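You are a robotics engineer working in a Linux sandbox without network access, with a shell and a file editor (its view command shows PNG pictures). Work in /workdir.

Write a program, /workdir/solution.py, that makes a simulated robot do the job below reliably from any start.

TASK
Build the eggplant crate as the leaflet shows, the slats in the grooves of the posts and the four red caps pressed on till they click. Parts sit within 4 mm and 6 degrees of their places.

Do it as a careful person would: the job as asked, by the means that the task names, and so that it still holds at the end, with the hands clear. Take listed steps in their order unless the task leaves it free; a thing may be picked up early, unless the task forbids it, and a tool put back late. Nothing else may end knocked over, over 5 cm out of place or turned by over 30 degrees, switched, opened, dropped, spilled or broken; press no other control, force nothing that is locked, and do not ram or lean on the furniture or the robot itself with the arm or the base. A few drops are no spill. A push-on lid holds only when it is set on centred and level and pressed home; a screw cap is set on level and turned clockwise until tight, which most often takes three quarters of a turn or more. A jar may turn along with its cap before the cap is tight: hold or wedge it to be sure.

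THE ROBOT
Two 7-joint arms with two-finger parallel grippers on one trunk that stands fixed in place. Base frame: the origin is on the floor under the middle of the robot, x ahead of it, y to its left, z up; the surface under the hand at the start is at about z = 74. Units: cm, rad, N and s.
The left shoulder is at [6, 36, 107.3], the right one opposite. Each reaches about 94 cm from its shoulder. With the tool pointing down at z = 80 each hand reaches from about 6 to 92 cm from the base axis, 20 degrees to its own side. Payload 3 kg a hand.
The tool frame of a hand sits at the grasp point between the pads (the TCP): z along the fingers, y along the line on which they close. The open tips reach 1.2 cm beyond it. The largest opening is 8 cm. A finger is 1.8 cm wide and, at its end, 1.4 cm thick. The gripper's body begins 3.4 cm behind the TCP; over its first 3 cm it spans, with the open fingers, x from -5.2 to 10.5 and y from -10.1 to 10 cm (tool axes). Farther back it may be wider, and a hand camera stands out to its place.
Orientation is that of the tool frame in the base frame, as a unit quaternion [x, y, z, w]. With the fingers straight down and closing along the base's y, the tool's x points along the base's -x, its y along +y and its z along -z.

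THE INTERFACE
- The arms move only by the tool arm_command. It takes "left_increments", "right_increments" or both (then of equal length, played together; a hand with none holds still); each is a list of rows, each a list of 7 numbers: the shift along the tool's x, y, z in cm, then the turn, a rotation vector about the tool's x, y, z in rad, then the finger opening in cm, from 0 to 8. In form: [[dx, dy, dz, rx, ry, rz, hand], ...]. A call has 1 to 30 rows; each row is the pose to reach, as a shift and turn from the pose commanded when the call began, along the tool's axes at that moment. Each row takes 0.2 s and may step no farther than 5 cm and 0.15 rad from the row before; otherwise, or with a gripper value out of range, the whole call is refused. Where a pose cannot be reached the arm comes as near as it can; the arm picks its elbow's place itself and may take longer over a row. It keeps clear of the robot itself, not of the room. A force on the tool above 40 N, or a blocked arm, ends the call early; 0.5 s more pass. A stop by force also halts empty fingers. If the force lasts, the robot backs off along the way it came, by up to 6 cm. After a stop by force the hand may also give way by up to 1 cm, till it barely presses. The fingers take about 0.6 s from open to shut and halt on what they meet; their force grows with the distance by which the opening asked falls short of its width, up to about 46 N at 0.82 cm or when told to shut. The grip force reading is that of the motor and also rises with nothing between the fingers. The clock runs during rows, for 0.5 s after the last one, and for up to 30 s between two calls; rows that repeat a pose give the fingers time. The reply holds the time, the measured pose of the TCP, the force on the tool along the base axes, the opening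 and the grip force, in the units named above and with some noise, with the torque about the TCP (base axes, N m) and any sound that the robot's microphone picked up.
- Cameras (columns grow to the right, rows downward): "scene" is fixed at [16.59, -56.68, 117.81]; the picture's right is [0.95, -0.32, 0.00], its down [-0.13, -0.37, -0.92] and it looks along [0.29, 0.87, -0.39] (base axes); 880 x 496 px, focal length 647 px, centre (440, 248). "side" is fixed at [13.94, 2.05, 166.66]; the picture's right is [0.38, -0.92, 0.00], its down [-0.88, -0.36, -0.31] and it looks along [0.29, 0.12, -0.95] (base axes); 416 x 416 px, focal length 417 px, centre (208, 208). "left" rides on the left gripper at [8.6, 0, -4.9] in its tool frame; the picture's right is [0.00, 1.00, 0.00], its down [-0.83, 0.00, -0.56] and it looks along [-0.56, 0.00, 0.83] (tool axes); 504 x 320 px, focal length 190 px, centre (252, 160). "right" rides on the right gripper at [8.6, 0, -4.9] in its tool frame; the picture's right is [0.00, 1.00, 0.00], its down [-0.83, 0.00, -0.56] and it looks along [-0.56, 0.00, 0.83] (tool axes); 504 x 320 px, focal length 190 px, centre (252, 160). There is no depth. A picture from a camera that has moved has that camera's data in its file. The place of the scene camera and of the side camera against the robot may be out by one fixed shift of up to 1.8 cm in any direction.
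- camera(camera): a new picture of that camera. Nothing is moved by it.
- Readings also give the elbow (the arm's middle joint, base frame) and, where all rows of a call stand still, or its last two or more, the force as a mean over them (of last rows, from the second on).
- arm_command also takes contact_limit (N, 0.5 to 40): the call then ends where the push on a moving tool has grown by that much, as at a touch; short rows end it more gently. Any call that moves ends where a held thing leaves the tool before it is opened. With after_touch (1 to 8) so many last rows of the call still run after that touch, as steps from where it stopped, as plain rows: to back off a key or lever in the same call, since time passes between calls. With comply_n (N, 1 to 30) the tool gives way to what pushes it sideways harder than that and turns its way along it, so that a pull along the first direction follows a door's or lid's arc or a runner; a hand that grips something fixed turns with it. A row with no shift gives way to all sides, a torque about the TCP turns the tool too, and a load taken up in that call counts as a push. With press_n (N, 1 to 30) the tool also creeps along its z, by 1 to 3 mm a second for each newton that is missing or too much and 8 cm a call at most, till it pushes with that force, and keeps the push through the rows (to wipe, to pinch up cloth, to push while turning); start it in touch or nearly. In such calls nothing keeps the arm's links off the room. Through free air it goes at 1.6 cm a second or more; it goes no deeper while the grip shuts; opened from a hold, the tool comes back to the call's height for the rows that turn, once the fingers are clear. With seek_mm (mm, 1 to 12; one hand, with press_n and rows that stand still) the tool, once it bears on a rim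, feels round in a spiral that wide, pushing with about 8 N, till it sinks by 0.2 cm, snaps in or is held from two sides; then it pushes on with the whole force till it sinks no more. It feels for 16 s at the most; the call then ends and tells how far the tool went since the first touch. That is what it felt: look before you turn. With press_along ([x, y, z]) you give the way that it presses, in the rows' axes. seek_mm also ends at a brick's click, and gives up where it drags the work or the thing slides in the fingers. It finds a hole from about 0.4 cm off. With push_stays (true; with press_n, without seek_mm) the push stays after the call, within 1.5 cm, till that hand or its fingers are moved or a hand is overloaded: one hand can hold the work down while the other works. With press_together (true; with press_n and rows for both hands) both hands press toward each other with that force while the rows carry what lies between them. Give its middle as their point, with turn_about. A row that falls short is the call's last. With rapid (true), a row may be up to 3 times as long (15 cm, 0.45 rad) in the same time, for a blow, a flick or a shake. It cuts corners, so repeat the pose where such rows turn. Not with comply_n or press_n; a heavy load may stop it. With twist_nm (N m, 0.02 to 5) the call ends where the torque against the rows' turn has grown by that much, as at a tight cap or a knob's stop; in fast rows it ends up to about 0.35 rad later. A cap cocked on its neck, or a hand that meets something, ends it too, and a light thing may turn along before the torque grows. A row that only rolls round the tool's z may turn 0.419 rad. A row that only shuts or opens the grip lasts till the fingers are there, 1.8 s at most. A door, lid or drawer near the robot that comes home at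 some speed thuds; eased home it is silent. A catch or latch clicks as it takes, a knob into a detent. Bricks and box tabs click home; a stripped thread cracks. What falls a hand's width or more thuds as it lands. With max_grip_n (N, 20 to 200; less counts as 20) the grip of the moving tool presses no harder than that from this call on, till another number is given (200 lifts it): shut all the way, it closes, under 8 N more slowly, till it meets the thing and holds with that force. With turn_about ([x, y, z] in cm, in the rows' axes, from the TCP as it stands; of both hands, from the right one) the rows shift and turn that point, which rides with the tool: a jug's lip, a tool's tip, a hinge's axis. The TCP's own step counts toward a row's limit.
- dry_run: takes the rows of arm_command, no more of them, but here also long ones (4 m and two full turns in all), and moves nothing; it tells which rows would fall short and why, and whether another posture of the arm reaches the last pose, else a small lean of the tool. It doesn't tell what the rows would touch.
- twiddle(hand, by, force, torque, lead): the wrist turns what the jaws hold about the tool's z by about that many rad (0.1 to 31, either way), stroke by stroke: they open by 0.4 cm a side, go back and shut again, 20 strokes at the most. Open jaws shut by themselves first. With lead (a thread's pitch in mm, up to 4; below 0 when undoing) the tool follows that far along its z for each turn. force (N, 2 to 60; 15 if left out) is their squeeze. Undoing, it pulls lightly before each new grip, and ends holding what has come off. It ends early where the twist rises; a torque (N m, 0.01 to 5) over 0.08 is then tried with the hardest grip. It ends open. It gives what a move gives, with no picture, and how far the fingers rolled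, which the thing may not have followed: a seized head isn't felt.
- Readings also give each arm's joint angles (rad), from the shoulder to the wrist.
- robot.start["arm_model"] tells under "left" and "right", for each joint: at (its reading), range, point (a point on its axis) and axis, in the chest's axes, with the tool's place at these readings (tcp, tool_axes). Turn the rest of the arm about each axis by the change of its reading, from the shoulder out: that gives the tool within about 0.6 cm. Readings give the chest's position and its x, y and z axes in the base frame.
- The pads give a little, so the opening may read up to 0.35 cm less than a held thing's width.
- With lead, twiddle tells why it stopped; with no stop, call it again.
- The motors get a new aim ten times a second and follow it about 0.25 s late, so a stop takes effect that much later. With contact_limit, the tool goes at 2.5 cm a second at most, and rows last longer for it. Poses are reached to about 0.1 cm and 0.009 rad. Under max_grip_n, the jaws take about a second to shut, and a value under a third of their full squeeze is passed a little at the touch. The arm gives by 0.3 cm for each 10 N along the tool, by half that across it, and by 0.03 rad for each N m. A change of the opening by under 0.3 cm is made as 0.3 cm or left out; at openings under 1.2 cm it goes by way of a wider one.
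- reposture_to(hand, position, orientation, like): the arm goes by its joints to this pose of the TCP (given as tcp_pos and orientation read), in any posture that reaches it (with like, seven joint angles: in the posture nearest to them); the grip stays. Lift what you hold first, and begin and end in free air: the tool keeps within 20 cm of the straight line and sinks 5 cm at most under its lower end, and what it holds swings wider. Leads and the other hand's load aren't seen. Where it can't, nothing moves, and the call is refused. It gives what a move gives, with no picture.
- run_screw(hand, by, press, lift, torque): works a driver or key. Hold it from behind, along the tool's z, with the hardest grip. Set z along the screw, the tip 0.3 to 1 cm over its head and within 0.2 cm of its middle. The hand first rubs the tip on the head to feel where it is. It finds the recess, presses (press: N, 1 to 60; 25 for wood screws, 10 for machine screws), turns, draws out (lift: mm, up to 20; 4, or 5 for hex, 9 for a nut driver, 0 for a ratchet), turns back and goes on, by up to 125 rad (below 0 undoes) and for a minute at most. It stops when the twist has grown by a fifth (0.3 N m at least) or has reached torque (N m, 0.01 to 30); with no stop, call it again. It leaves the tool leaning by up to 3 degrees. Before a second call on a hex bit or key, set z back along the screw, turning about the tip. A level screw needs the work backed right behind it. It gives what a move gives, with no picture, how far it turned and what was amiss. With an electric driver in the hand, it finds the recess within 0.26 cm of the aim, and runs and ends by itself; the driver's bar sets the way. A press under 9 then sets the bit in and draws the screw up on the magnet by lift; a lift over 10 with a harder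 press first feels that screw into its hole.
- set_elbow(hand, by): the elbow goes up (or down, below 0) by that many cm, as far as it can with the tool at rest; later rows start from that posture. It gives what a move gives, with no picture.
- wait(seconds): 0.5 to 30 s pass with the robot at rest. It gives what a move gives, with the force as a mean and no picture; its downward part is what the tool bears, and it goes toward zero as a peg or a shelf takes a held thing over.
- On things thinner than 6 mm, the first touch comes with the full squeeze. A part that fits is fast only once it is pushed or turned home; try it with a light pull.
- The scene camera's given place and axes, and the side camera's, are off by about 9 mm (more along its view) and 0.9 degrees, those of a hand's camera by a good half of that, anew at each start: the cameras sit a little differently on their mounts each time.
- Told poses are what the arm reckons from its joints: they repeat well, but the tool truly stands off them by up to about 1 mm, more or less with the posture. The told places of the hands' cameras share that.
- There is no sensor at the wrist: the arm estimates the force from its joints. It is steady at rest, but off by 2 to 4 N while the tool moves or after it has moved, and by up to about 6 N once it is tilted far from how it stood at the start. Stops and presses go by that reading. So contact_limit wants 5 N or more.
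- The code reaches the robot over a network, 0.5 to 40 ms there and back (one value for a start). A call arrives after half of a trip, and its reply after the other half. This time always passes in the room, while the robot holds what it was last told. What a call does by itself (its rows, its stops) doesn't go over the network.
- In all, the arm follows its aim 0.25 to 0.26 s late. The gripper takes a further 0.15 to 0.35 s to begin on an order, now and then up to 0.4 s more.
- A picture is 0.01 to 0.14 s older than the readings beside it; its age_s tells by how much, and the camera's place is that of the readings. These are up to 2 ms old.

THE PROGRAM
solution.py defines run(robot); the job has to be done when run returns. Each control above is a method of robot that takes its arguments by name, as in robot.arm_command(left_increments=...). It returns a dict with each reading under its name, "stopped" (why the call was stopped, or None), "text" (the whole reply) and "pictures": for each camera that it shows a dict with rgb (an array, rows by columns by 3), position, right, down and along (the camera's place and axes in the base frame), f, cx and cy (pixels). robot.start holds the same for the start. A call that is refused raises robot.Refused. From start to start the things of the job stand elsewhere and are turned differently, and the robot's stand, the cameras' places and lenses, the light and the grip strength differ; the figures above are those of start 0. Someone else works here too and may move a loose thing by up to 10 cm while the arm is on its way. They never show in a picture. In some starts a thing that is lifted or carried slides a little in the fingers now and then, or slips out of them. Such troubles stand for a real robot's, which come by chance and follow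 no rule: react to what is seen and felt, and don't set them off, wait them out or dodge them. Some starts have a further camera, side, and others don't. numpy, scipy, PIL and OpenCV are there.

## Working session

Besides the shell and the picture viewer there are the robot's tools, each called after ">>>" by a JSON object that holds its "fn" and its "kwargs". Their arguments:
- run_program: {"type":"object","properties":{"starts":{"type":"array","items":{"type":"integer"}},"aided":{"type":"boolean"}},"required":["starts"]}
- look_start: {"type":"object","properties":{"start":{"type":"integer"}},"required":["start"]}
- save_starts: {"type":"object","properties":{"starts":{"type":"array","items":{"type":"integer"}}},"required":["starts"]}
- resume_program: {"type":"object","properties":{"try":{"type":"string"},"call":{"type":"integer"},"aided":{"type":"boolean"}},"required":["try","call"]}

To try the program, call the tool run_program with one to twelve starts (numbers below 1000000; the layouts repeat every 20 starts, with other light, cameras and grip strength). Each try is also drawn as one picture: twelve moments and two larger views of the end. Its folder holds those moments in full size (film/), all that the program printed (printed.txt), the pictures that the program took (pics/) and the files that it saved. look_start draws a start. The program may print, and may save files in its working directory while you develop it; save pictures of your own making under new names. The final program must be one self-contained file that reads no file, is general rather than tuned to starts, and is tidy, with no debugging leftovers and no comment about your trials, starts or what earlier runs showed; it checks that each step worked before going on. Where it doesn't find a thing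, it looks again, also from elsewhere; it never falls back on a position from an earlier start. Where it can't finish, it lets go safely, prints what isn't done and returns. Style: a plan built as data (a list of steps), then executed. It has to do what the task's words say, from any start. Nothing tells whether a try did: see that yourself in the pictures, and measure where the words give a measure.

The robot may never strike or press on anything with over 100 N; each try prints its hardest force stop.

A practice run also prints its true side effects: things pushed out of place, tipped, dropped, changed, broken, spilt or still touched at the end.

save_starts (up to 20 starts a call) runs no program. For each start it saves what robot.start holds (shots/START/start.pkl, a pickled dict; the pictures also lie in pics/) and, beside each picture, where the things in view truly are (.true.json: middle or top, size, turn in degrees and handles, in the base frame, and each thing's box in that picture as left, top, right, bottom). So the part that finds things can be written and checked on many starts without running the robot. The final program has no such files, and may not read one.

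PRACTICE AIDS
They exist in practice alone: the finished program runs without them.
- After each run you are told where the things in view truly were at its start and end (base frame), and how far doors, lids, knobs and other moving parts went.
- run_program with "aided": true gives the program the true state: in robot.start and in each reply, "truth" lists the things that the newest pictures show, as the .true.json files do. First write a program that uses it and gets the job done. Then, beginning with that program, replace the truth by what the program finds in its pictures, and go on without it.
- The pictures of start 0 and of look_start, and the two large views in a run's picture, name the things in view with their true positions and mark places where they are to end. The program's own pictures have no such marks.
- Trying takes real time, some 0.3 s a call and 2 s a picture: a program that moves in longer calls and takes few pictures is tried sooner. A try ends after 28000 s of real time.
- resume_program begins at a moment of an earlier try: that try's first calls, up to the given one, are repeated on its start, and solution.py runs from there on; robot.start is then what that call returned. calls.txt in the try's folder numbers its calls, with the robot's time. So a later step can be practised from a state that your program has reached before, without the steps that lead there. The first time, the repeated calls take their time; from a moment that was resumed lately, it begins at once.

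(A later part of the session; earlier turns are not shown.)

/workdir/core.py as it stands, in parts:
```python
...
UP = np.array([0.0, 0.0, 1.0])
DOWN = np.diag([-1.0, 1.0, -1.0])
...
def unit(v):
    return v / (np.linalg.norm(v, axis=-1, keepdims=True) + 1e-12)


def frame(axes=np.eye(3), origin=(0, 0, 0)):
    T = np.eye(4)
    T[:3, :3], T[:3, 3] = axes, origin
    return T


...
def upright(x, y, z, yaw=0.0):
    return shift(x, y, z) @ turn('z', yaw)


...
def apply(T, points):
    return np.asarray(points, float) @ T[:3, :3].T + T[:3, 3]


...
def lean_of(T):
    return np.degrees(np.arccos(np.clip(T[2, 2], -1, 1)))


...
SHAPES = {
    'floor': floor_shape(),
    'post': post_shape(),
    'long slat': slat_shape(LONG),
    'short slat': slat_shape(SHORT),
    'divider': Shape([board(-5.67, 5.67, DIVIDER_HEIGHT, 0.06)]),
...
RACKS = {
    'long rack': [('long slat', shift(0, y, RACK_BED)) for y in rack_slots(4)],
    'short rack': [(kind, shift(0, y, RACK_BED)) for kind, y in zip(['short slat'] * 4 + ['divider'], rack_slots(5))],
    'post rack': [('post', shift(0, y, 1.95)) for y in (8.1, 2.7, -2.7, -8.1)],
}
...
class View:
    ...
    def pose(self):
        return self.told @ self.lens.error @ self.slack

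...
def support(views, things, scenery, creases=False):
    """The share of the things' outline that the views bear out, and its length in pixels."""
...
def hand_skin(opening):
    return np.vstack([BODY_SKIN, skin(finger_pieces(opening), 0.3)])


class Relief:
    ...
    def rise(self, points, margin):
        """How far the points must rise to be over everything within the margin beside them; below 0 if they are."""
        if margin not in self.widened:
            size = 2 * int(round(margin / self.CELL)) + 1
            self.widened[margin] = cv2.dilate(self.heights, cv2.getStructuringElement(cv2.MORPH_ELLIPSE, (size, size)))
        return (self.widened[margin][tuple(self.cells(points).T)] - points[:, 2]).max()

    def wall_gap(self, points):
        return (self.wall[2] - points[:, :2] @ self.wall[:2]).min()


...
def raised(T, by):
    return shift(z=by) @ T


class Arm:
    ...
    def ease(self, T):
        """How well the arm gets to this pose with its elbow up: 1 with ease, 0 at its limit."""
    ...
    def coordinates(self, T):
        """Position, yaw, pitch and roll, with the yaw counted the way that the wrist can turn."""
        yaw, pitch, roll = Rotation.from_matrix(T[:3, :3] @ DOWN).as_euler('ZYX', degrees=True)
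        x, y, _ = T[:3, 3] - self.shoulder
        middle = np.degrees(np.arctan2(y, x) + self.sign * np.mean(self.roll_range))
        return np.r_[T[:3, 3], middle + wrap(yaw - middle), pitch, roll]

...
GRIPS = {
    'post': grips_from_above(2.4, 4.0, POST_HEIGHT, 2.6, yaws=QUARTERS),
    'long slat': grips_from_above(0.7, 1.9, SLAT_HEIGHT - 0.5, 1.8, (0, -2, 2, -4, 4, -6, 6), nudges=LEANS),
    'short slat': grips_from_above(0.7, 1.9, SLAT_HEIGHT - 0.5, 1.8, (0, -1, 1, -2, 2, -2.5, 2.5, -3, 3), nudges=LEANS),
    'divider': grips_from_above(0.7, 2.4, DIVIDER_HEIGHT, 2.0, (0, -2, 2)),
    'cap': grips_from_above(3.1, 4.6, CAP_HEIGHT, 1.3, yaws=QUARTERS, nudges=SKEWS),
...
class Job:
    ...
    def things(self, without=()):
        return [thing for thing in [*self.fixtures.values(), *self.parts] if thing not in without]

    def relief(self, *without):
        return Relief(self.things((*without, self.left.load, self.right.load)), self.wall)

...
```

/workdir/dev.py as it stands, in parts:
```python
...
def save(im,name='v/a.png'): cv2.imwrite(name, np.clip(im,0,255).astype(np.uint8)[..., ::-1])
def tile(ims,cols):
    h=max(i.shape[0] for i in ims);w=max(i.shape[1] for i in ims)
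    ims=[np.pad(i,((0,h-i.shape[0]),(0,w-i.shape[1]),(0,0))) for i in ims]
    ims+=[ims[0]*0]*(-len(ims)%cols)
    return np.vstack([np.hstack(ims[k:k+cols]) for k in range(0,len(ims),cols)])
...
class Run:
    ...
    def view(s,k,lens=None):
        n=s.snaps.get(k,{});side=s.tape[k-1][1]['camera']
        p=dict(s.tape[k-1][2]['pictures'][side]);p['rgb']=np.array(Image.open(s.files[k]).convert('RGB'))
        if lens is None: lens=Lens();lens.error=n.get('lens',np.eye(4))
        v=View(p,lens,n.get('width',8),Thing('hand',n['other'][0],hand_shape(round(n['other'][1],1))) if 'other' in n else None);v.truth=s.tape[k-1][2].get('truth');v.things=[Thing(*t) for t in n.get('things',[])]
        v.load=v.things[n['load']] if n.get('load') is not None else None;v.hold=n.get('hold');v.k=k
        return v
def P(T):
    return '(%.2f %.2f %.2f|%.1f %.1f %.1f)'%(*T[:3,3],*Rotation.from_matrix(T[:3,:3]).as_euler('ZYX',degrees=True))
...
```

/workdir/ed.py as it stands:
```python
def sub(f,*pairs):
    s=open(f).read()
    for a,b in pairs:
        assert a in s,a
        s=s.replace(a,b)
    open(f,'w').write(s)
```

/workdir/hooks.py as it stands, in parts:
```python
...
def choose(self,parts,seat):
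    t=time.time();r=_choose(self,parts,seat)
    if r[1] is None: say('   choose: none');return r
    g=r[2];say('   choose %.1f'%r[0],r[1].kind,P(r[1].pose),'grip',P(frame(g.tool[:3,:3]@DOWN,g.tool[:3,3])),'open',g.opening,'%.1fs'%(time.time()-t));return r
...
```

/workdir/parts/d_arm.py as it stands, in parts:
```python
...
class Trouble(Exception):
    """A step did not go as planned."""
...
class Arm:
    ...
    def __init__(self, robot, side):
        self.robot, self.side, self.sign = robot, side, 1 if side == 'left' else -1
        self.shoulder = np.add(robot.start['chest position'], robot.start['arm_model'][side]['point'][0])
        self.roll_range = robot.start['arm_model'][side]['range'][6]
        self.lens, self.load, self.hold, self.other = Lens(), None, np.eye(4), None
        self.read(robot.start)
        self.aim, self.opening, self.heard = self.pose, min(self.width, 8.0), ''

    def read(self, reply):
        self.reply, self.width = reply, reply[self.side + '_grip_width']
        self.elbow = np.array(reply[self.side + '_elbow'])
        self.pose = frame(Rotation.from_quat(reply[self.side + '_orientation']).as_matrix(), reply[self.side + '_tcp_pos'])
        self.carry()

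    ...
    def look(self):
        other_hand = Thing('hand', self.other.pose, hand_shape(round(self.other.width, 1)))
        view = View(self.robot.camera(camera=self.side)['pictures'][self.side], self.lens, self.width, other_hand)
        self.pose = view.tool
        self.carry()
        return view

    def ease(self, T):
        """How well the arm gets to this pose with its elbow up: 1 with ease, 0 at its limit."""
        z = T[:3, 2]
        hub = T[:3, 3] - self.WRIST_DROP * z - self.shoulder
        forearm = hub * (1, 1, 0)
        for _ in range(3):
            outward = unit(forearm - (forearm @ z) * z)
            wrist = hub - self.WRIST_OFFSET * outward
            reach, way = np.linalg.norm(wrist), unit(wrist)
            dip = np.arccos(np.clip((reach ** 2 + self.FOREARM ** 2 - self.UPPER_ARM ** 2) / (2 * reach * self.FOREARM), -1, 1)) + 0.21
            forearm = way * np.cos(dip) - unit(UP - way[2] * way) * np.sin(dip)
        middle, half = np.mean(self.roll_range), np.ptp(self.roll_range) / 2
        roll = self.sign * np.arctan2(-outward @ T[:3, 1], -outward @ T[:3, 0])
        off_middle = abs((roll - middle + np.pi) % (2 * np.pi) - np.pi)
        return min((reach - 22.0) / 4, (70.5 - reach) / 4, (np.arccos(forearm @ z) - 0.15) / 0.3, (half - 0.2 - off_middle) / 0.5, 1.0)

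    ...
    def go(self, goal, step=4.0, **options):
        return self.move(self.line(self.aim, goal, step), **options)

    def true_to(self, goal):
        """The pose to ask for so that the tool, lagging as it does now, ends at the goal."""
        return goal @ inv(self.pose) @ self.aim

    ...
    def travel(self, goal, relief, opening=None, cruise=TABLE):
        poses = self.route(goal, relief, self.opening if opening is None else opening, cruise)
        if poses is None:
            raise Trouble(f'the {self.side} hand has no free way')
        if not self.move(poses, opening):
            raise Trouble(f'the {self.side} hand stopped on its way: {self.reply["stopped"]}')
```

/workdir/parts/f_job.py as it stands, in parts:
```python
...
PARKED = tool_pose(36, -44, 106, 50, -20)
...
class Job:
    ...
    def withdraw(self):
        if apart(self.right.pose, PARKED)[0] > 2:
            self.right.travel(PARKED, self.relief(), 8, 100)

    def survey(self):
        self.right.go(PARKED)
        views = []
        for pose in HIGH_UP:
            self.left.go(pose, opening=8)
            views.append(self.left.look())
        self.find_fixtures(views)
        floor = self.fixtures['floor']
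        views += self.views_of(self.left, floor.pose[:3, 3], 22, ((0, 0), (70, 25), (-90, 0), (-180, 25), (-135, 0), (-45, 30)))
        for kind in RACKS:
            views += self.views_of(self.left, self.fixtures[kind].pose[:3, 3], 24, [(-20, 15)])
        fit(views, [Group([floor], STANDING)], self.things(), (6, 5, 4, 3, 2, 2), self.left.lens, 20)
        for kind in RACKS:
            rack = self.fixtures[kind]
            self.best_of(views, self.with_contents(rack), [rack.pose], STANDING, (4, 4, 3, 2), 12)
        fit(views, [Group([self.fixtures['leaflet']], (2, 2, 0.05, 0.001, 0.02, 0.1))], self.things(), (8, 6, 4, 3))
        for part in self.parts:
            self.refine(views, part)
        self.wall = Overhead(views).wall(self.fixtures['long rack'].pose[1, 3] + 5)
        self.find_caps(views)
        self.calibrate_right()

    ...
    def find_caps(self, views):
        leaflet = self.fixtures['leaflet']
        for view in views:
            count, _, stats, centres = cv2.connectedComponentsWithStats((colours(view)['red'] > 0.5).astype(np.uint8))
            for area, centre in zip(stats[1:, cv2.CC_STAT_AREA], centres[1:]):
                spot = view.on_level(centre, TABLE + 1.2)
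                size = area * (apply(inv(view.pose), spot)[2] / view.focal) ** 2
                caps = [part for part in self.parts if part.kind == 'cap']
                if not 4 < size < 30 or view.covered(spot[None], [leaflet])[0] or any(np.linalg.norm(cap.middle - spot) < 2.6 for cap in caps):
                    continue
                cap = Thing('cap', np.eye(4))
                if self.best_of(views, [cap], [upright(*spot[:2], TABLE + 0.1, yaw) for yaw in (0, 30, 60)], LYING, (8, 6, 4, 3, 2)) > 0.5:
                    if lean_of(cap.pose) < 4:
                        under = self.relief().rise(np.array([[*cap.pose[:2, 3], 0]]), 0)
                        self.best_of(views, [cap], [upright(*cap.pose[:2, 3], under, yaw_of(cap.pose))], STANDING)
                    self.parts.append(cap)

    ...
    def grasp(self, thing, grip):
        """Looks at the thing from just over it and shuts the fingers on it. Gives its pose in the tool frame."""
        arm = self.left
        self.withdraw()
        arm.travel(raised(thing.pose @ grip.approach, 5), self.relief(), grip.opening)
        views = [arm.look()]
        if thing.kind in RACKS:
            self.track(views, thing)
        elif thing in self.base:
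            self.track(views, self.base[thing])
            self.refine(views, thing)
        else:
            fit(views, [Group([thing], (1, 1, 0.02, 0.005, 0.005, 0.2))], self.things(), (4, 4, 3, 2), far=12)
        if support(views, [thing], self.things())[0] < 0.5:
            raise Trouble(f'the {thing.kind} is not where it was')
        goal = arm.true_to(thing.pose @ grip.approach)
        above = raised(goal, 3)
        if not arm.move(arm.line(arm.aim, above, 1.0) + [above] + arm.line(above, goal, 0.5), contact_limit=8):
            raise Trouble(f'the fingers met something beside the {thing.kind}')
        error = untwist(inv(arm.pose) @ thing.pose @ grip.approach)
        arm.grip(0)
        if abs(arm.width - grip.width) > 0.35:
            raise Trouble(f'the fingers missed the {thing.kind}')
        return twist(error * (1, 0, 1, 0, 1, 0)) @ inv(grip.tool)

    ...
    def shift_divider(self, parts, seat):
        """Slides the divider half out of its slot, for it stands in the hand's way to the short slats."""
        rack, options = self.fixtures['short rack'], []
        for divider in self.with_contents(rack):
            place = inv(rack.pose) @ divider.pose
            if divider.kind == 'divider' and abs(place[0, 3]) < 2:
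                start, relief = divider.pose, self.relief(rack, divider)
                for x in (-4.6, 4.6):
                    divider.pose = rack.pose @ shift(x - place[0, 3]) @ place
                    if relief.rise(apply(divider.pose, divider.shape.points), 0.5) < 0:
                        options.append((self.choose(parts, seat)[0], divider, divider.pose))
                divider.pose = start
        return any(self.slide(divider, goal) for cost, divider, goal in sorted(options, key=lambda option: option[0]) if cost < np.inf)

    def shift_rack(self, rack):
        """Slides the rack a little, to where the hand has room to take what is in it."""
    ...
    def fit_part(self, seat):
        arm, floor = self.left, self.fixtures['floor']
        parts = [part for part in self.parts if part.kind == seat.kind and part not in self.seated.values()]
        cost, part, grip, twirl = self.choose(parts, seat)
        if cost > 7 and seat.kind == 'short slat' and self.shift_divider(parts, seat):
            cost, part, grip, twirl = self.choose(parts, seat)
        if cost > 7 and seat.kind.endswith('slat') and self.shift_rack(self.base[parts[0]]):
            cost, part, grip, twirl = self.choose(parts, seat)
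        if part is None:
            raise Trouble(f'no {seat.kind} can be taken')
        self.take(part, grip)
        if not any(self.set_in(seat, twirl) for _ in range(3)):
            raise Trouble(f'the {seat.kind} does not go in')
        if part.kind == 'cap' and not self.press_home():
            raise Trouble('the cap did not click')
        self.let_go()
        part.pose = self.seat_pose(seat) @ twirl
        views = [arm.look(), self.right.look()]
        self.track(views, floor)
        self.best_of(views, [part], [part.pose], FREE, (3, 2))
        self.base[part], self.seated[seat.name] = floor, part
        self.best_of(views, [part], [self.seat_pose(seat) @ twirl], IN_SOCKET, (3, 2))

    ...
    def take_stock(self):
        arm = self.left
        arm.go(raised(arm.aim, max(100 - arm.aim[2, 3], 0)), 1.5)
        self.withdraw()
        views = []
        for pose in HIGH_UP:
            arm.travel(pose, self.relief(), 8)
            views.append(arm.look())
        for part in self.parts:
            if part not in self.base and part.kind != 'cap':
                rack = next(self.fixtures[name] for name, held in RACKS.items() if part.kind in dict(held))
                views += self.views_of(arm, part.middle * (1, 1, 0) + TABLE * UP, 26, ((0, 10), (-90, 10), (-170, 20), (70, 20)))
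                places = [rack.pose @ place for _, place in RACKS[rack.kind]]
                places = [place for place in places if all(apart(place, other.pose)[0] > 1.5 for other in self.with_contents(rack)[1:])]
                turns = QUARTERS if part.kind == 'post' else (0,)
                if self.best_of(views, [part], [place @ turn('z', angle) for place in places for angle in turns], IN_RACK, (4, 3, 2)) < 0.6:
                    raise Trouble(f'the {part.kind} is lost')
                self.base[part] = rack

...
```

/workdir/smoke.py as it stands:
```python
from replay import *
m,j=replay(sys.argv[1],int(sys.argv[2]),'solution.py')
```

```bash
cd /workdir; grep -A22 "== fit_part ('cap', 1, 1) #335" runs/013_start9/log.txt | cut -c1-200; echo; grep -A34 "== fit_part ('short slat', -1, 1) #197" runs/013_start8/log.txt | cut -c1-200; grep "best cap" runs/013_start8/log.txt | head -12 | cut -c1-150
```

```text
== fit_part ('cap', 1, 1) #335 t 714
   choose 1.5 cap (73.73 2.72 74.00|10.5 -0.0 0.0) grip (0.00 0.00 1.64|180.0 15.0 0.0) open 4.6 0.1s
  #336 r [36.0, -44.08, 106.05, 50.29, -20.06, -0.12] err [0.0, -0.08, 0.05] w 8.01 F [0.88, 0.95, -0.17] ey -25  
  #338 l [73.75, 2.81, 80.59, -169.26, 15.25, -0.18] err [0.02, 0.09, -0.05] w 4.62 F [-1.55, -0.18, 2.19] ey 28  
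     fit #339 cap 1 v1 (74.65 2.71 74.00|10.0 0.0 0.0) d [0.91 -0.18 -0.00|0.0 0.0 -0.5] sup 0.14 176 
!! Trouble in fit_part the cap is not where it was
== take_stock #339 t 722
  #340 l [73.7, 2.71, 99.99, -169.26, 15.25, -0.18] err [-0.03, -0.01, -0.01] w 4.62 F [-0.88, -0.94, 0.68] ey 30  
  #342 l [43.9, 17.93, 109.96, 0.14, 19.92, 0.14] err [-0.1, -0.07, -0.04] w 8.01 F [-0.21, -1.12, -0.47] ey 34  
  #344 l [59.97, 17.97, 109.98, 0.02, 15.06, 0.12] err [-0.03, -0.03, -0.02] w 8.01 F [-0.02, 1.07, 0.6] ey 33  
== fit_part ('cap', 1, 1) #345 t 729
   choose 2.5 cap (74.65 2.71 74.00|10.0 0.0 0.0) grip (0.00 0.00 1.64|180.0 15.0 0.0) open 4.6 0.3s
  #347 l [74.65, 2.72, 80.54, -170.06, 15.36, -0.17] err [-0.0, 0.01, -0.1] w 4.59 F [-1.54, -1.8, 2.39] ey 29  
     fit #348 cap 1 v1 (76.06 2.80 74.00|8.4 0.0 0.0) d [1.40 -0.16 -0.00|0.0 0.0 -1.6] sup 0.01 178 
!! Trouble in fit_part the cap is not where it was
== take_stock #348 t 733
  #349 l [74.61, 2.71, 99.96, -170.06, 15.36, -0.17] err [-0.04, 0.0, -0.04] w 4.59 F [-1.16, -1.47, 0.7] ey 31  
  #351 l [43.94, 17.95, 109.92, 0.06, 20.04, 0.36] err [-0.06, -0.05, -0.08] w 8.01 F [-0.89, 1.31, 0.22] ey 33  
  #353 l [59.93, 17.99, 109.94, -0.1, 14.93, 0.1] err [-0.07, -0.01, -0.06] w 8.01 F [0.06, 0.29, 0.3] ey 33  
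== fit_part ('cap', 1, 1) #354 t 740
   choose 3.0 cap (76.06 2.80 74.00|8.4 0.0 0.0) grip (0.00 0.00 1.69|180.0 20.0 0.0) open 4.6 0.3s
  #356 l [76.1, 2.84, 80.68, -171.68, 20.01, -0.4] err [0.04, 0.04, -0.0] w 4.59 F [-0.73, -0.83, 1.86] ey 30  
     fit #357 cap 1 v1 (76.43 3.03 74.00|8.4 0.0 0.0) d [0.41 0.18 -0.00|-0.0 0.0 0.0] sup 0.18 171 

== fit_part ('short slat', -1, 1) #197 t 415
   choose: none
== shift_divider  ('short slat', -1, 1) #197 t 415
   choose: none
   choose 6.1 short slat (73.92 -7.48 74.78|-6.8 0.2 -0.2) grip (-3.00 0.00 3.37|180.0 5.0 0.0) open 1.9 1.0s
== slide divider  #197 t 418
== shift_rack short rack #197 t 418
== slide short rack  #197 t 418
  #198 r [35.97, -43.94, 106.05, 50.03, -19.77, 0.18] err [-0.03, 0.06, 0.05] w 8.0 F [0.71, 0.19, -0.3] ey -20  
  #199 l [69.71, -1.93, 81.34, -96.84, 10.0, -0.03] err [-0.03, -0.06, -0.06] w 3.04 F [1.1, 1.06, -1.37] ey 22  
     fit #200 short rack 4 v1 (73.97 -7.43 73.97|-6.7 0.1 0.0) d [0.05 0.06 -0.01|-0.0 -0.0 -0.2] sup 0.82 1158 
  #201 l [69.87, -1.74, 76.42, -96.85, 10.07, -0.12] err [-0.0, -0.03, -0.03] w 3.04 F [1.2, 0.81, -1.0] ey 21 {'contact_limit': 8} 
  #202 l [69.86, -1.74, 76.43, -96.84, 10.0, -0.03] err [-0.01, -0.03, -0.02] w 0.96 F [1.03, 0.8, -0.68] ey 22  
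  #203 l [70.9, -1.1, 76.42, -106.25, 9.98, -0.11] err [0.01, -0.03, -0.02] w 0.96 F [-0.43, 0.09, 0.84] ey 22 {'contact_limit': 15} 
  #204 l [70.9, -1.1, 76.42, -106.25, 9.98, -0.11] err [0.01, -0.03, -0.02] w 2.24 F [-0.3, 0.1, 0.62] ey 22  
  #205 l [70.91, -1.02, 82.43, -106.24, 9.82, -0.09] err [0.02, 0.05, -0.01] w 2.24 F [-0.08, 0.47, -0.06] ey 23  
     fit #206 short rack 4 v1 (74.01 -7.37 73.99|-16.2 0.1 -0.1) d [-0.05 0.02 0.01|0.0 0.0 -0.0] sup 0.85 1183 
   choose: none
!! Trouble in fit_part no short slat can be taken
== take_stock #206 t 434
  #207 l [70.83, -1.07, 99.99, -106.25, 9.98, -0.11] err [-0.06, -0.0, -0.01] w 2.24 F [1.72, 0.56, -0.21] ey 24  
  #208 l [43.99, 17.96, 109.96, 0.02, 20.17, 0.12] err [-0.01, -0.04, -0.04] w 8.0 F [0.92, -0.96, 0.4] ey 34  
  #210 l [59.97, 17.99, 109.95, 0.1, 14.82, -0.1] err [-0.03, -0.01, -0.05] w 8.0 F [2.16, -0.09, -0.08] ey 32  
== fit_part ('short slat', -1, 1) #211 t 440
   choose: none
== shift_divider  ('short slat', -1, 1) #211 t 441
   choose: none
   choose 4.4 short slat (74.01 -7.37 74.78|-16.4 0.2 -0.3) grip (-3.00 0.00 3.44|180.0 10.0 0.0) open 2.1999999999999997 1.0s
== slide divider  #211 t 443
  #213 l [70.28, -13.36, 87.48, -196.71, 24.99, 0.07] err [0.03, -0.01, 0.01] w 2.4 F [0.18, -0.36, -0.89] ey 23  
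     fit #214 short rack 4 v1 (74.04 -7.41 73.99|-16.1 0.1 -0.1) d [0.04 -0.03 -0.00|-0.0 -0.0 0.1] sup 0.87 1598 
     best divider (72.14 -13.94 74.79|-16.3 0.1 -0.1) d [-0.04 0.01 -0.00|-0.0 -0.1 0.2] 0.87
  #215 l [70.29, -13.27, 82.41, -196.25, 24.99, 0.05] err [0.03, 0.04, -0.07] w 2.4 F [0.33, -0.09, -0.34] ey 22 {'contact_limit': 8} 
  #216 l [70.29, -13.27, 82.42, -196.23, 24.96, 0.06] err [0.03, 0.04, -0.06] w 0.72 F [0.38, -0.04, -0.17] ey 22  
  #217 l [74.62, -14.64, 82.43, -196.25, 24.99, 0.05] err [-0.01, 0.03, -0.04] w 0.72 F [-0.45, 0.51, -1.42] ey 20 {'contact_limit': 15} 
     best cap (50.46 6.81 74.38|7.6 -1.2 0.4) d [-0.17 -0.08 0.28|0.5 -1.2 7.6] 0.84
     best cap (50.44 6.79 74.35|7.4 -0.0 0.0) d [-0.03 -0.02 0.00|0.0 -0.0 -0.2] 0.85
     best cap (52.13 36.83 74.02|51.5 -1.4 -0.5) d [0.05 0.08 -0.08|0.2 -1.6 51.5] 0.86
     best cap (52.10 36.82 74.00|51.8 -0.0 -0.0) d [-0.02 0.02 0.00|-0.0 -0.0 0.3] 0.86
     best cap (54.55 -1.13 73.96|24.8 -1.1 0.2) d [0.04 -0.17 -0.14|0.5 -1.0 24.8] 0.93
     best cap (54.54 -1.13 74.00|24.9 -0.0 0.0) d [-0.01 0.00 -0.00|0.0 -0.0 0.1] 0.93
     best cap (76.73 48.37 74.07|12.4 -4.9 1.0) d [0.28 0.17 -0.03|1.5 -4.7 12.4] 0.89
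     best cap (65.97 23.60 86.72|2.8 -1.1 -0.2) d [-0.01 -0.01 0.02|-0.0 -1.0 0.1] 0.77
     best cap (65.99 23.61 86.81|2.8 -0.0 -0.2) d [-0.59 0.00 0.24|0.0 24.1 0.0] 0.92
     best cap (65.98 23.60 86.78|2.8 0.8 -0.2) d [0.01 0.00 0.05|-0.0 2.0 0.0] 0.90
     best cap (66.04 23.65 84.83|1.8 -1.1 0.1) d [-0.01 -0.04 0.15|0.1 -1.2 -0.0] 0.85
     best cap (66.18 23.71 84.68|1.9 0.1 -0.0) d [0.01 -0.02 0.00|-0.0 0.0 0.3] 0.72
```

```bash
cd /workdir; cat > t18.py <<'E'
from dev import *
import sys
for n in sys.argv[2:]:
    r=Run(n);side=sys.argv[1]
    rng=np.array(r.start['arm_model'][side]['range']);print(n,rng.round(2).tolist())
    k0=0
    for k,(name,kw,rep) in enumerate(r.tape):
        if name=='arm_command' and side+'_increments' in kw:
            q=np.array(rep[side+'_joint angles']);m=np.minimum(q-rng[:,0],rng[:,1]-q)
            T=frame(Rotation.from_quat(rep[side+'_orientation']).as_matrix()@DOWN,rep[side+'_tcp_pos'])
            if m.min()<0.35 or k0<8: print(k+1,P(T),q.round(2).tolist(),np.round(rep[side+'_elbow']).tolist(),'j%d %.2f'%(m.argmin()+1,m.min()))
            k0+=1
E
python t18.py right 013_start7 | cut -c1-150; python t18.py right 013_start9 | tail -n +9| cut -c1-150 | head -20
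```

```text
013_start7 [[-2.86, 2.86], [-1.73, 1.73], [-2.86, 2.86], [0.1, 3.04], [-2.86, 2.86], [-0.58, 3.12], [-3.65, 2.08]]
1 (35.91 -43.99 105.94|49.8 -20.1 0.1) [0.15, -0.99, -0.58, 2.88, -0.19, 1.0, -1.02] [-16.0, -44.0, 130.0] j4 0.16
24 (46.29 -8.89 88.92|-0.1 -0.0 -0.2) [0.4, 0.13, 0.18, 2.45, -0.05, 0.57, 0.63] [17.0, -30.0, 138.0] j4 0.59
26 (50.93 -8.47 89.69|130.0 19.9 0.2) [0.32, 0.23, 0.3, 2.29, -0.65, 0.72, -1.14] [19.0, -29.0, 136.0] j4 0.75
28 (47.89 -17.99 86.94|69.9 -20.0 -0.1) [-0.04, 0.1, 0.48, 2.62, 0.85, 0.26, -1.6] [17.0, -33.0, 138.0] j4 0.41
30 (35.93 -44.01 106.01|50.2 -20.1 -0.3) [-0.42, -0.85, -0.01, 2.87, 0.38, 1.05, -1.48] [-11.0, -29.0, 134.0] j4 0.17
37 (35.65 1.56 99.96|60.0 -34.7 -0.4) [0.27, -0.26, 0.78, 2.66, 1.22, 0.16, -1.12] [2.0, -31.0, 139.0] j4 0.37
38 (35.68 1.56 90.87|59.9 -35.0 0.1) [0.55, 0.13, 0.46, 2.39, 2.44, -0.04, -2.5] [14.0, -27.0, 138.0] j5 0.42
47 (47.82 -20.04 101.88|56.8 -30.5 -0.4) [-1.25, 0.46, 1.67, 2.19, 2.86, -0.57, -3.6] [18.0, -46.0, 136.0] j5 -0.00
49 (46.95 -21.73 102.03|56.2 -30.1 -0.6) [-1.36, 0.48, 1.75, 2.22, 2.85, -0.58, -3.6] [17.0, -47.0, 136.0] j6 -0.00
47 (36.48 -40.24 105.63|48.9 -20.9 0.1) [-0.39, -0.89, 0.09, 2.9, 0.48, 1.03, -1.41] [-12.0, -28.0, 134.0] j4 0.13
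48 (36.04 -44.06 106.06|50.0 -20.0 -0.2) [-0.44, -0.84, 0.02, 2.86, 0.4, 1.06, -1.49] [-10.0, -28.0, 134.0] j4 0.18
65 (39.92 -37.12 105.38|52.3 -21.8 -0.0) [-0.34, -0.77, 0.17, 2.84, 0.57, 0.96, -1.43] [-9.0, -29.0, 136.0] j4 0.19
66 (36.01 -44.04 106.10|50.2 -19.9 -0.2) [-0.46, -0.84, 0.03, 2.86, 0.41, 1.07, -1.51] [-10.0, -28.0, 135.0] j4 0.18
82 (36.02 -44.00 106.01|50.1 -19.9 0.1) [-0.48, -0.84, 0.04, 2.86, 0.42, 1.07, -1.51] [-10.0, -27.0, 134.0] j4 0.18
99 (36.01 -44.03 106.03|50.1 -20.0 0.2) [-0.48, -0.84, 0.05, 2.86, 0.43, 1.08, -1.52] [-10.0, -27.0, 134.0] j4 0.18
117 (36.02 -43.99 106.00|50.1 -20.0 -0.1) [-0.45, -0.84, 0.02, 2.86, 0.41, 1.06, -1.5] [-10.0, -28.0, 134.0] j4 0.17
135 (36.05 -43.99 106.03|49.9 -19.9 0.0) [-0.46, -0.84, 0.03, 2.86, 0.42, 1.06, -1.5] [-10.0, -28.0, 135.0] j4 0.18
153 (36.01 -43.95 106.03|50.1 -20.3 -0.2) [-0.48, -0.84, 0.05, 2.86, 0.44, 1.07, -1.52] [-10.0, -27.0, 134.0] j4 0.17
154 (36.04 -43.96 106.05|50.1 -19.9 -0.2) [-0.48, -0.84, 0.05, 2.86, 0.43, 1.07, -1.52] [-10.0, -27.0, 134.0] j4 0.18
171 (36.03 -43.97 106.03|50.2 -19.8 0.1) [-0.49, -0.84, 0.06, 2.86, 0.44, 1.08, -1.52] [-10.0, -27.0, 135.0] j4 0.18
188 (36.04 -43.99 106.02|50.3 -20.1 -0.3) [-0.47, -0.84, 0.04, 2.86, 0.43, 1.07, -1.52] [-10.0, -27.0, 134.0] j4 0.17
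213 (35.73 -43.87 105.92|50.2 -20.1 -0.3) [-0.51, -0.86, 0.08, 2.87, 0.45, 1.08, -1.54] [-10.0, -27.0, 134.0] j4 0.17
238 (36.09 -44.05 105.68|50.2 -20.6 0.2) [-0.55, -0.83, 0.11, 2.86, 0.49, 1.09, -1.58] [-9.0, -26.0, 135.0] j4 0.18
239 (36.05 -44.07 106.02|49.9 -19.5 -0.1) [-0.56, -0.84, 0.12, 2.85, 0.48, 1.09, -1.56] [-9.0, -26.0, 135.0] j4 0.18
255 (36.03 -44.00 106.02|50.2 -20.0 -0.1) [-0.58, -0.85, 0.14, 2.85, 0.5, 1.1, -1.58] [-9.0, -25.0, 134.0] j4 0.18
272 (36.07 -43.99 106.03|50.1 -20.2 -0.1) [-0.6, -0.85, 0.16, 2.85, 0.52, 1.11, -1.59] [-8.0, -25.0, 134.0] j4 0.19
299 (36.10 -44.04 106.10|50.1 -20.0 -0.1) [-0.58, -0.84, 0.14, 2.85, 0.5, 1.1, -1.58] [-9.0, -25.0, 134.0] j4 0.19
300 (36.11 -44.04 106.10|50.1 -20.0 -0.1) [-0.58, -0.84, 0.14, 2.85, 0.5, 1.1, -1.58] [-9.0, -25.0, 134.0] j4 0.19
318 (39.44 -36.88 105.42|50.3 -21.5 -0.0) [-0.48, -0.82, 0.3, 2.85, 0.67, 1.02, -1.47] [-9.0, -26.0, 135.0] j4 0.19
```

```bash
cd /workdir; ls runs/013_start8/ | grep state | tail -3; cat build.py; cat >> dev.py <<'E'
class _Rob:
    def __init__(s,start): s.start=start
def state(run,step):
    import core
    f=glob.glob('runs/%s*/state_%02d_*'%(run,step))[0]
    class U(pickle.Unpickler):
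        def persistent_load(s,p): return getattr(core,p[1]) if p[0]=='c' else SHAPES[p[1]] if p[0]=='s' else None
    return U(open(f,'rb')).load()
E
cat > t19.py <<'E'
from dev import *
j=state('013_start8',18)
for t in j.things(): 
    if t.kind in('cap','leaflet','floor') or t.kind in RACKS: print(t.kind,P(t.pose))
print(j.wall)
cap=[p for p in j.parts if p.kind=='cap' and p not in j.seated.values()][0]
rel=j.relief(cap)
for g in GRIPS['cap']:
    T=cap.pose@g.approach;pts=apply(T,hand_skin(g.opening))
    if g.cost<1.5: print(np.round(j.left.coordinates(T)[3:],0),'wall %.1f rise %.2f ease %.2f %.2f'%(rel.wall_gap(pts),rel.rise(pts,0.25),j.left.ease(T),j.left.ease(raised(T,14))))
E
python t19.py | head -70 | awk 'NR<12 || NR%3==0'
```

```text
state_16_call286.pkl
state_17_call303.pkl
state_18_call320.pkl
import sys,glob
src=''.join(open(f).read() for f in sorted(glob.glob('parts/[a-y]_*.py')))
open('core.py','w').write(src)
for extra in sys.argv[1:]:
    if extra.endswith('.pkl'):
        import zlib,base64,re
        k,c=map(int,re.findall(r'state_(\d+)_call(\d+)',extra)[0])
        src+='\nRESUME=(%d,%r);CALL0=%d\n'%(k,base64.b64encode(zlib.compress(open(extra,'rb').read())),c)
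    else: src+='\n\n'+open(extra).read()
open('solution.py','w').write(src)
floor (72.70 14.30 74.00|-88.3 0.0 0.0)
long rack (65.83 36.24 73.96|1.1 -0.0 0.0)
short rack (74.14 -7.25 73.96|-16.0 0.1 -0.1)
post rack (55.52 16.03 73.96|-3.6 -0.1 0.0)
leaflet (88.38 8.30 73.97|12.2 0.1 0.0)
cap (66.27 23.64 84.71|1.9 0.2 -0.0)
cap (66.80 4.54 84.69|1.0 0.0 0.2)
cap (78.62 23.90 84.71|2.0 0.0 0.2)
cap (76.73 48.37 74.07|12.4 -4.9 1.0)
[-1.66533454e-16  1.00000000e+00  5.31547588e+01]
[12.  0.  1.] wall -5.7 rise -0.32 ease 1.00 1.00
[102.   4.  -5.] wall -3.8 rise -0.02 ease 0.73 0.67
[12. -5.  1.] wall -5.5 rise -0.18 ease 1.00 1.00
[102.   9.  -5.] wall -5.9 rise -0.01 ease 0.99 0.87
[-78.   1.   5.] wall -6.0 rise 0.01 ease 1.00 1.00
[13. 10.  1.] wall -6.1 rise -0.30 ease 0.78 0.92
[-168.   -0.   -1.] wall -5.8 rise -0.32 ease 0.74 0.73
[-76.  16.   5.] wall -3.7 rise 0.01 ease 1.00 1.00
[103. -11.  -5.] wall -0.7 rise 0.01 ease -0.03 0.11
[-168.   25.   -1.] wall -5.1 rise -0.22 ease -0.26 0.37
[ 12. -20.   1.] wall -5.0 rise -0.21 ease 0.15 0.83
[100.  24.  -5.] wall -12.1 rise -0.01 ease 1.00 1.00
[-79. -14.   5.] wall -8.1 rise -0.01 ease 1.00 1.00
[13. 25.  1.] wall -6.7 rise -0.27 ease -0.64 -0.54
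[-167.  -15.   -1.] wall -6.3 rise -0.29 ease 0.32 0.44
[-75.  31.   6.] wall -0.9 rise 0.00 ease 1.00 1.00
[-167.  -20.   -1.] wall -6.4 rise -0.28 ease -0.16 -0.05
[105. -31.  -6.] wall 2.5 rise 0.00 ease -0.68 -0.45
```

```bash
cd /workdir; cat > t19.py <<'E'
from dev import *
j=state('013_start8',18)
cap=[p for p in j.parts if p.kind=='cap' and p not in j.seated.values()][0]
cap.pose=upright(76.6,48.4,74,13)
rel=j.relief(cap);a=j.left
def terms(self,T):
        z = T[:3, 2]
        hub = T[:3, 3] - self.WRIST_DROP * z - self.shoulder
        forearm = hub * (1, 1, 0)
        for _ in range(3):
            outward = unit(forearm - (forearm @ z) * z)
            wrist = hub - self.WRIST_OFFSET * outward
            reach, way = np.linalg.norm(wrist), unit(wrist)
            dip = np.arccos(np.clip((reach ** 2 + self.FOREARM ** 2 - self.UPPER_ARM ** 2) / (2 * reach * self.FOREARM), -1, 1)) + 0.21
            forearm = way * np.cos(dip) - unit(UP - way[2] * way) * np.sin(dip)
        middle, half = np.mean(self.roll_range), np.ptp(self.roll_range) / 2
        roll = self.sign * np.arctan2(-outward @ T[:3, 1], -outward @ T[:3, 0])
        off_middle = abs((roll - middle + np.pi) % (2 * np.pi) - np.pi)
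        return np.round([reach,np.arccos(forearm @ z),roll,half-off_middle],2)
print(a.roll_range)
for g in GRIPS['cap']:
    T=cap.pose@g.approach;pts=apply(T,hand_skin(g.opening))
    if rel.wall_gap(pts)>-0.3: print(np.round(j.left.coordinates(T)[3:],0),'cost %.1f wall %.1f rise %.2f ease %.2f %.2f'%(g.cost,rel.wall_gap(pts),rel.rise(pts,0.25),j.left.ease(T),j.left.ease(raised(T,14))),terms(a,T))
E
python t19.py | head -70 ; python - <<'E'
from dev import *
r=Run('013_start8');print(r.calls[:16])
ims=[]
for k in (r.calls[1],r.calls[8]):
    v=r.view(k);ims.append(cv2.resize(v.rgb,None,fx=1.3,fy=1.3))
save(tile(ims,2))
E
```

```text
[-3.64774, 2.07694]
[103. -15.   0.] cost 0.8 wall -0.3 rise -0.25 ease -0.07 0.07 [64.54  0.84  1.91  0.17]
[103. -20.  -0.] cost 1.0 wall 0.7 rise -0.25 ease -0.22 -0.06 [64.92  0.88  1.99  0.09]
[103. -25.   0.] cost 1.2 wall 1.6 rise -0.25 ease -0.36 -0.17 [6.536e+01 9.400e-01 2.060e+00 2.000e-02]
[103. -30.   0.] cost 1.4 wall 2.1 rise -0.25 ease -0.47 -0.27 [ 6.585e+01  1.000e+00  2.110e+00 -4.000e-02]
[ 88. -10.   0.] cost 2.6 wall 0.3 rise -0.25 ease 0.60 0.70 [63.39  0.72  1.58  0.5 ]
[ 88. -15.   0.] cost 2.8 wall 0.8 rise -0.25 ease 0.38 0.54 [63.32  0.73  1.69  0.39]
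[ 88. -20.   0.] cost 3.0 wall 1.3 rise -0.25 ease 0.17 0.37 [63.34  0.75  1.79  0.29]
[ 88. -25.  -0.] cost 3.2 wall 1.8 rise -0.25 ease -0.02 0.21 [63.44  0.78  1.89  0.19]
[118. -30.   0.] cost 3.4 wall 0.4 rise -0.25 ease -0.75 -0.60 [68.19  1.19  2.25 -0.17]
[ 88. -30.  -0.] cost 3.4 wall 2.4 rise -0.25 ease -0.19 0.06 [63.61  0.82  1.97  0.1 ]
[ 73. -15.   0.] cost 4.8 wall 0.4 rise -0.25 ease 0.86 1.00 [62.18  0.62  1.45  0.63]
[ 73. -20.  -0.] cost 5.0 wall 1.0 rise -0.25 ease 0.60 0.83 [61.91  0.61  1.58  0.5 ]
[ 73. -25.  -0.] cost 5.2 wall 1.5 rise -0.13 ease 0.35 0.63 [61.74  0.62  1.7   0.37]
[ 73. -30.   0.] cost 5.4 wall 2.1 rise 0.76 ease 0.11 0.42 [61.66  0.64  1.82  0.26]
[3, 5, 7, 9, 12, 14, 16, 18, 20, 22, 24, 27, 29, 31, 34, 40]
```

View /workdir/v/a.png

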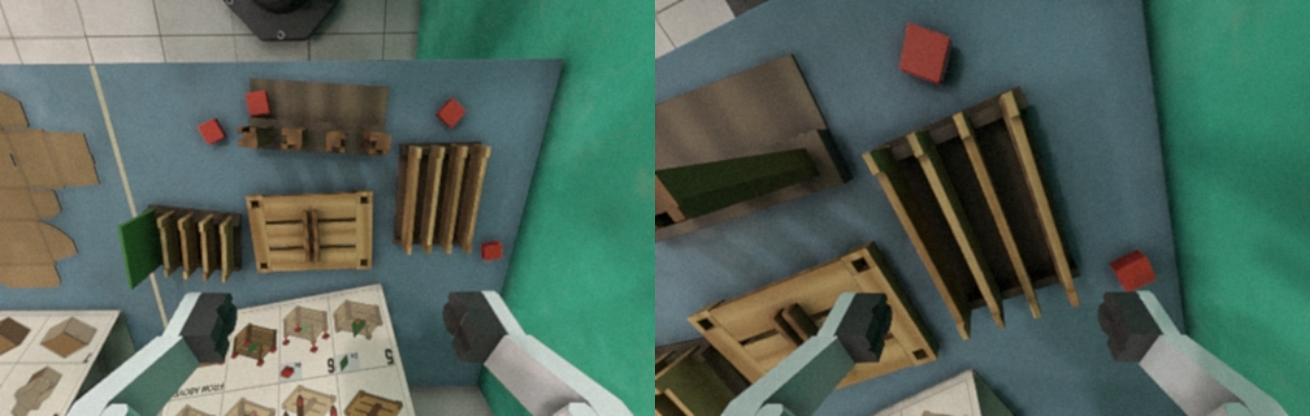

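```bash
cd /workdir; cat ed.py; python - <<'E'
from ed import sub
sub('parts/d_arm.py',
("(np.arccos(forearm @ z) - 0.15) / 0.3,","(np.arccos(forearm @ z) - self.least_bend) / 0.3,"),
("        self.lens, self.load,","        self.least_bend = 0.15 if side == 'left' else 0.3\n        self.lens, self.load,"),
("""        self.elbow = np.array(reply[self.side + '_elbow'])
""","""        self.elbow, self.joints = np.array(reply[self.side + '_elbow']), reply[self.side + '_joint angles']
"""),
("""    def true_to(self, goal):""","""    def reposture(self, goal, joints):
        orientation = Rotation.from_matrix(goal[:3, :3]).as_quat()
        self.read(self.robot.reposture_to(hand=self.side, position=goal[:3, 3].tolist(), orientation=orientation.tolist(), like=list(joints)))
        self.aim = self.pose

    def true_to(self, goal):"""))
sub('parts/f_job.py',
("""            self.right.travel(PARKED, self.relief(), 8, 100)
""","""            try:
                self.right.travel(PARKED, self.relief(), 8, 100)
            except Trouble:
                self.right.reposture(PARKED, self.parked_joints)
"""),
("""        self.right.go(PARKED)
""","""        self.right.go(PARKED)
        self.parked_joints = self.right.joints
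"""),
("if lean_of(cap.pose) < 4:","if lean_of(cap.pose) < 9:"),
("""        views = [arm.look()]
        if thing.kind in RACKS:""","""        views, before = [arm.look()], thing.pose
        if thing.kind in RACKS:"""),
("""        if support(views, [thing], self.things())[0] < 0.5:
            raise Trouble(f'the {thing.kind} is not where it was')
        goal""","""        if support(views, [thing], self.things())[0] < 0.5:
            thing.pose = before
            raise Trouble(f'the {thing.kind} is not where it was')
        goal"""),
("""        if cost > 7 and seat.kind == 'short slat' and self.shift_divider(parts, seat):
            cost, part, grip, twirl = self.choose(parts, seat)
        if cost > 7 and seat.kind.endswith('slat') and self.shift_rack(self.base[parts[0]]):
            cost, part, grip, twirl = self.choose(parts, seat)
""","""        for _ in range(2):
            if cost > 7 and seat.kind.endswith('slat') and (self.shift_divider(parts, seat) or self.shift_rack(self.base[parts[0]])):
                cost, part, grip, twirl = self.choose(parts, seat)
"""),
("if divider.kind == 'divider' and abs(place[0, 3]) < 2:","if seat.kind == 'short slat' and divider.kind == 'divider' and abs(place[0, 3]) < 2:"),
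("""            views.append(arm.look())
        for part in self.parts:
            if part not in self.base and part.kind != 'cap':""","""            views.append(arm.look())
        self.parts = [part for part in self.parts if part.kind != 'cap' or part in self.base]
        self.find_caps(views)
        for part in self.parts:
            if part not in self.base and part.kind != 'cap':"""))
E
python build.py hooks.py; python smoke.py runs/013_start9 400 2>&1 | tail -5
```

```text
def sub(f,*pairs):
    s=open(f).read()
    for a,b in pairs:
        assert a in s,a
        s=s.replace(a,b)
    open(f,'w').write(s)
FAILED End('diverged at 28: camera vs arm_command')
time 21
```

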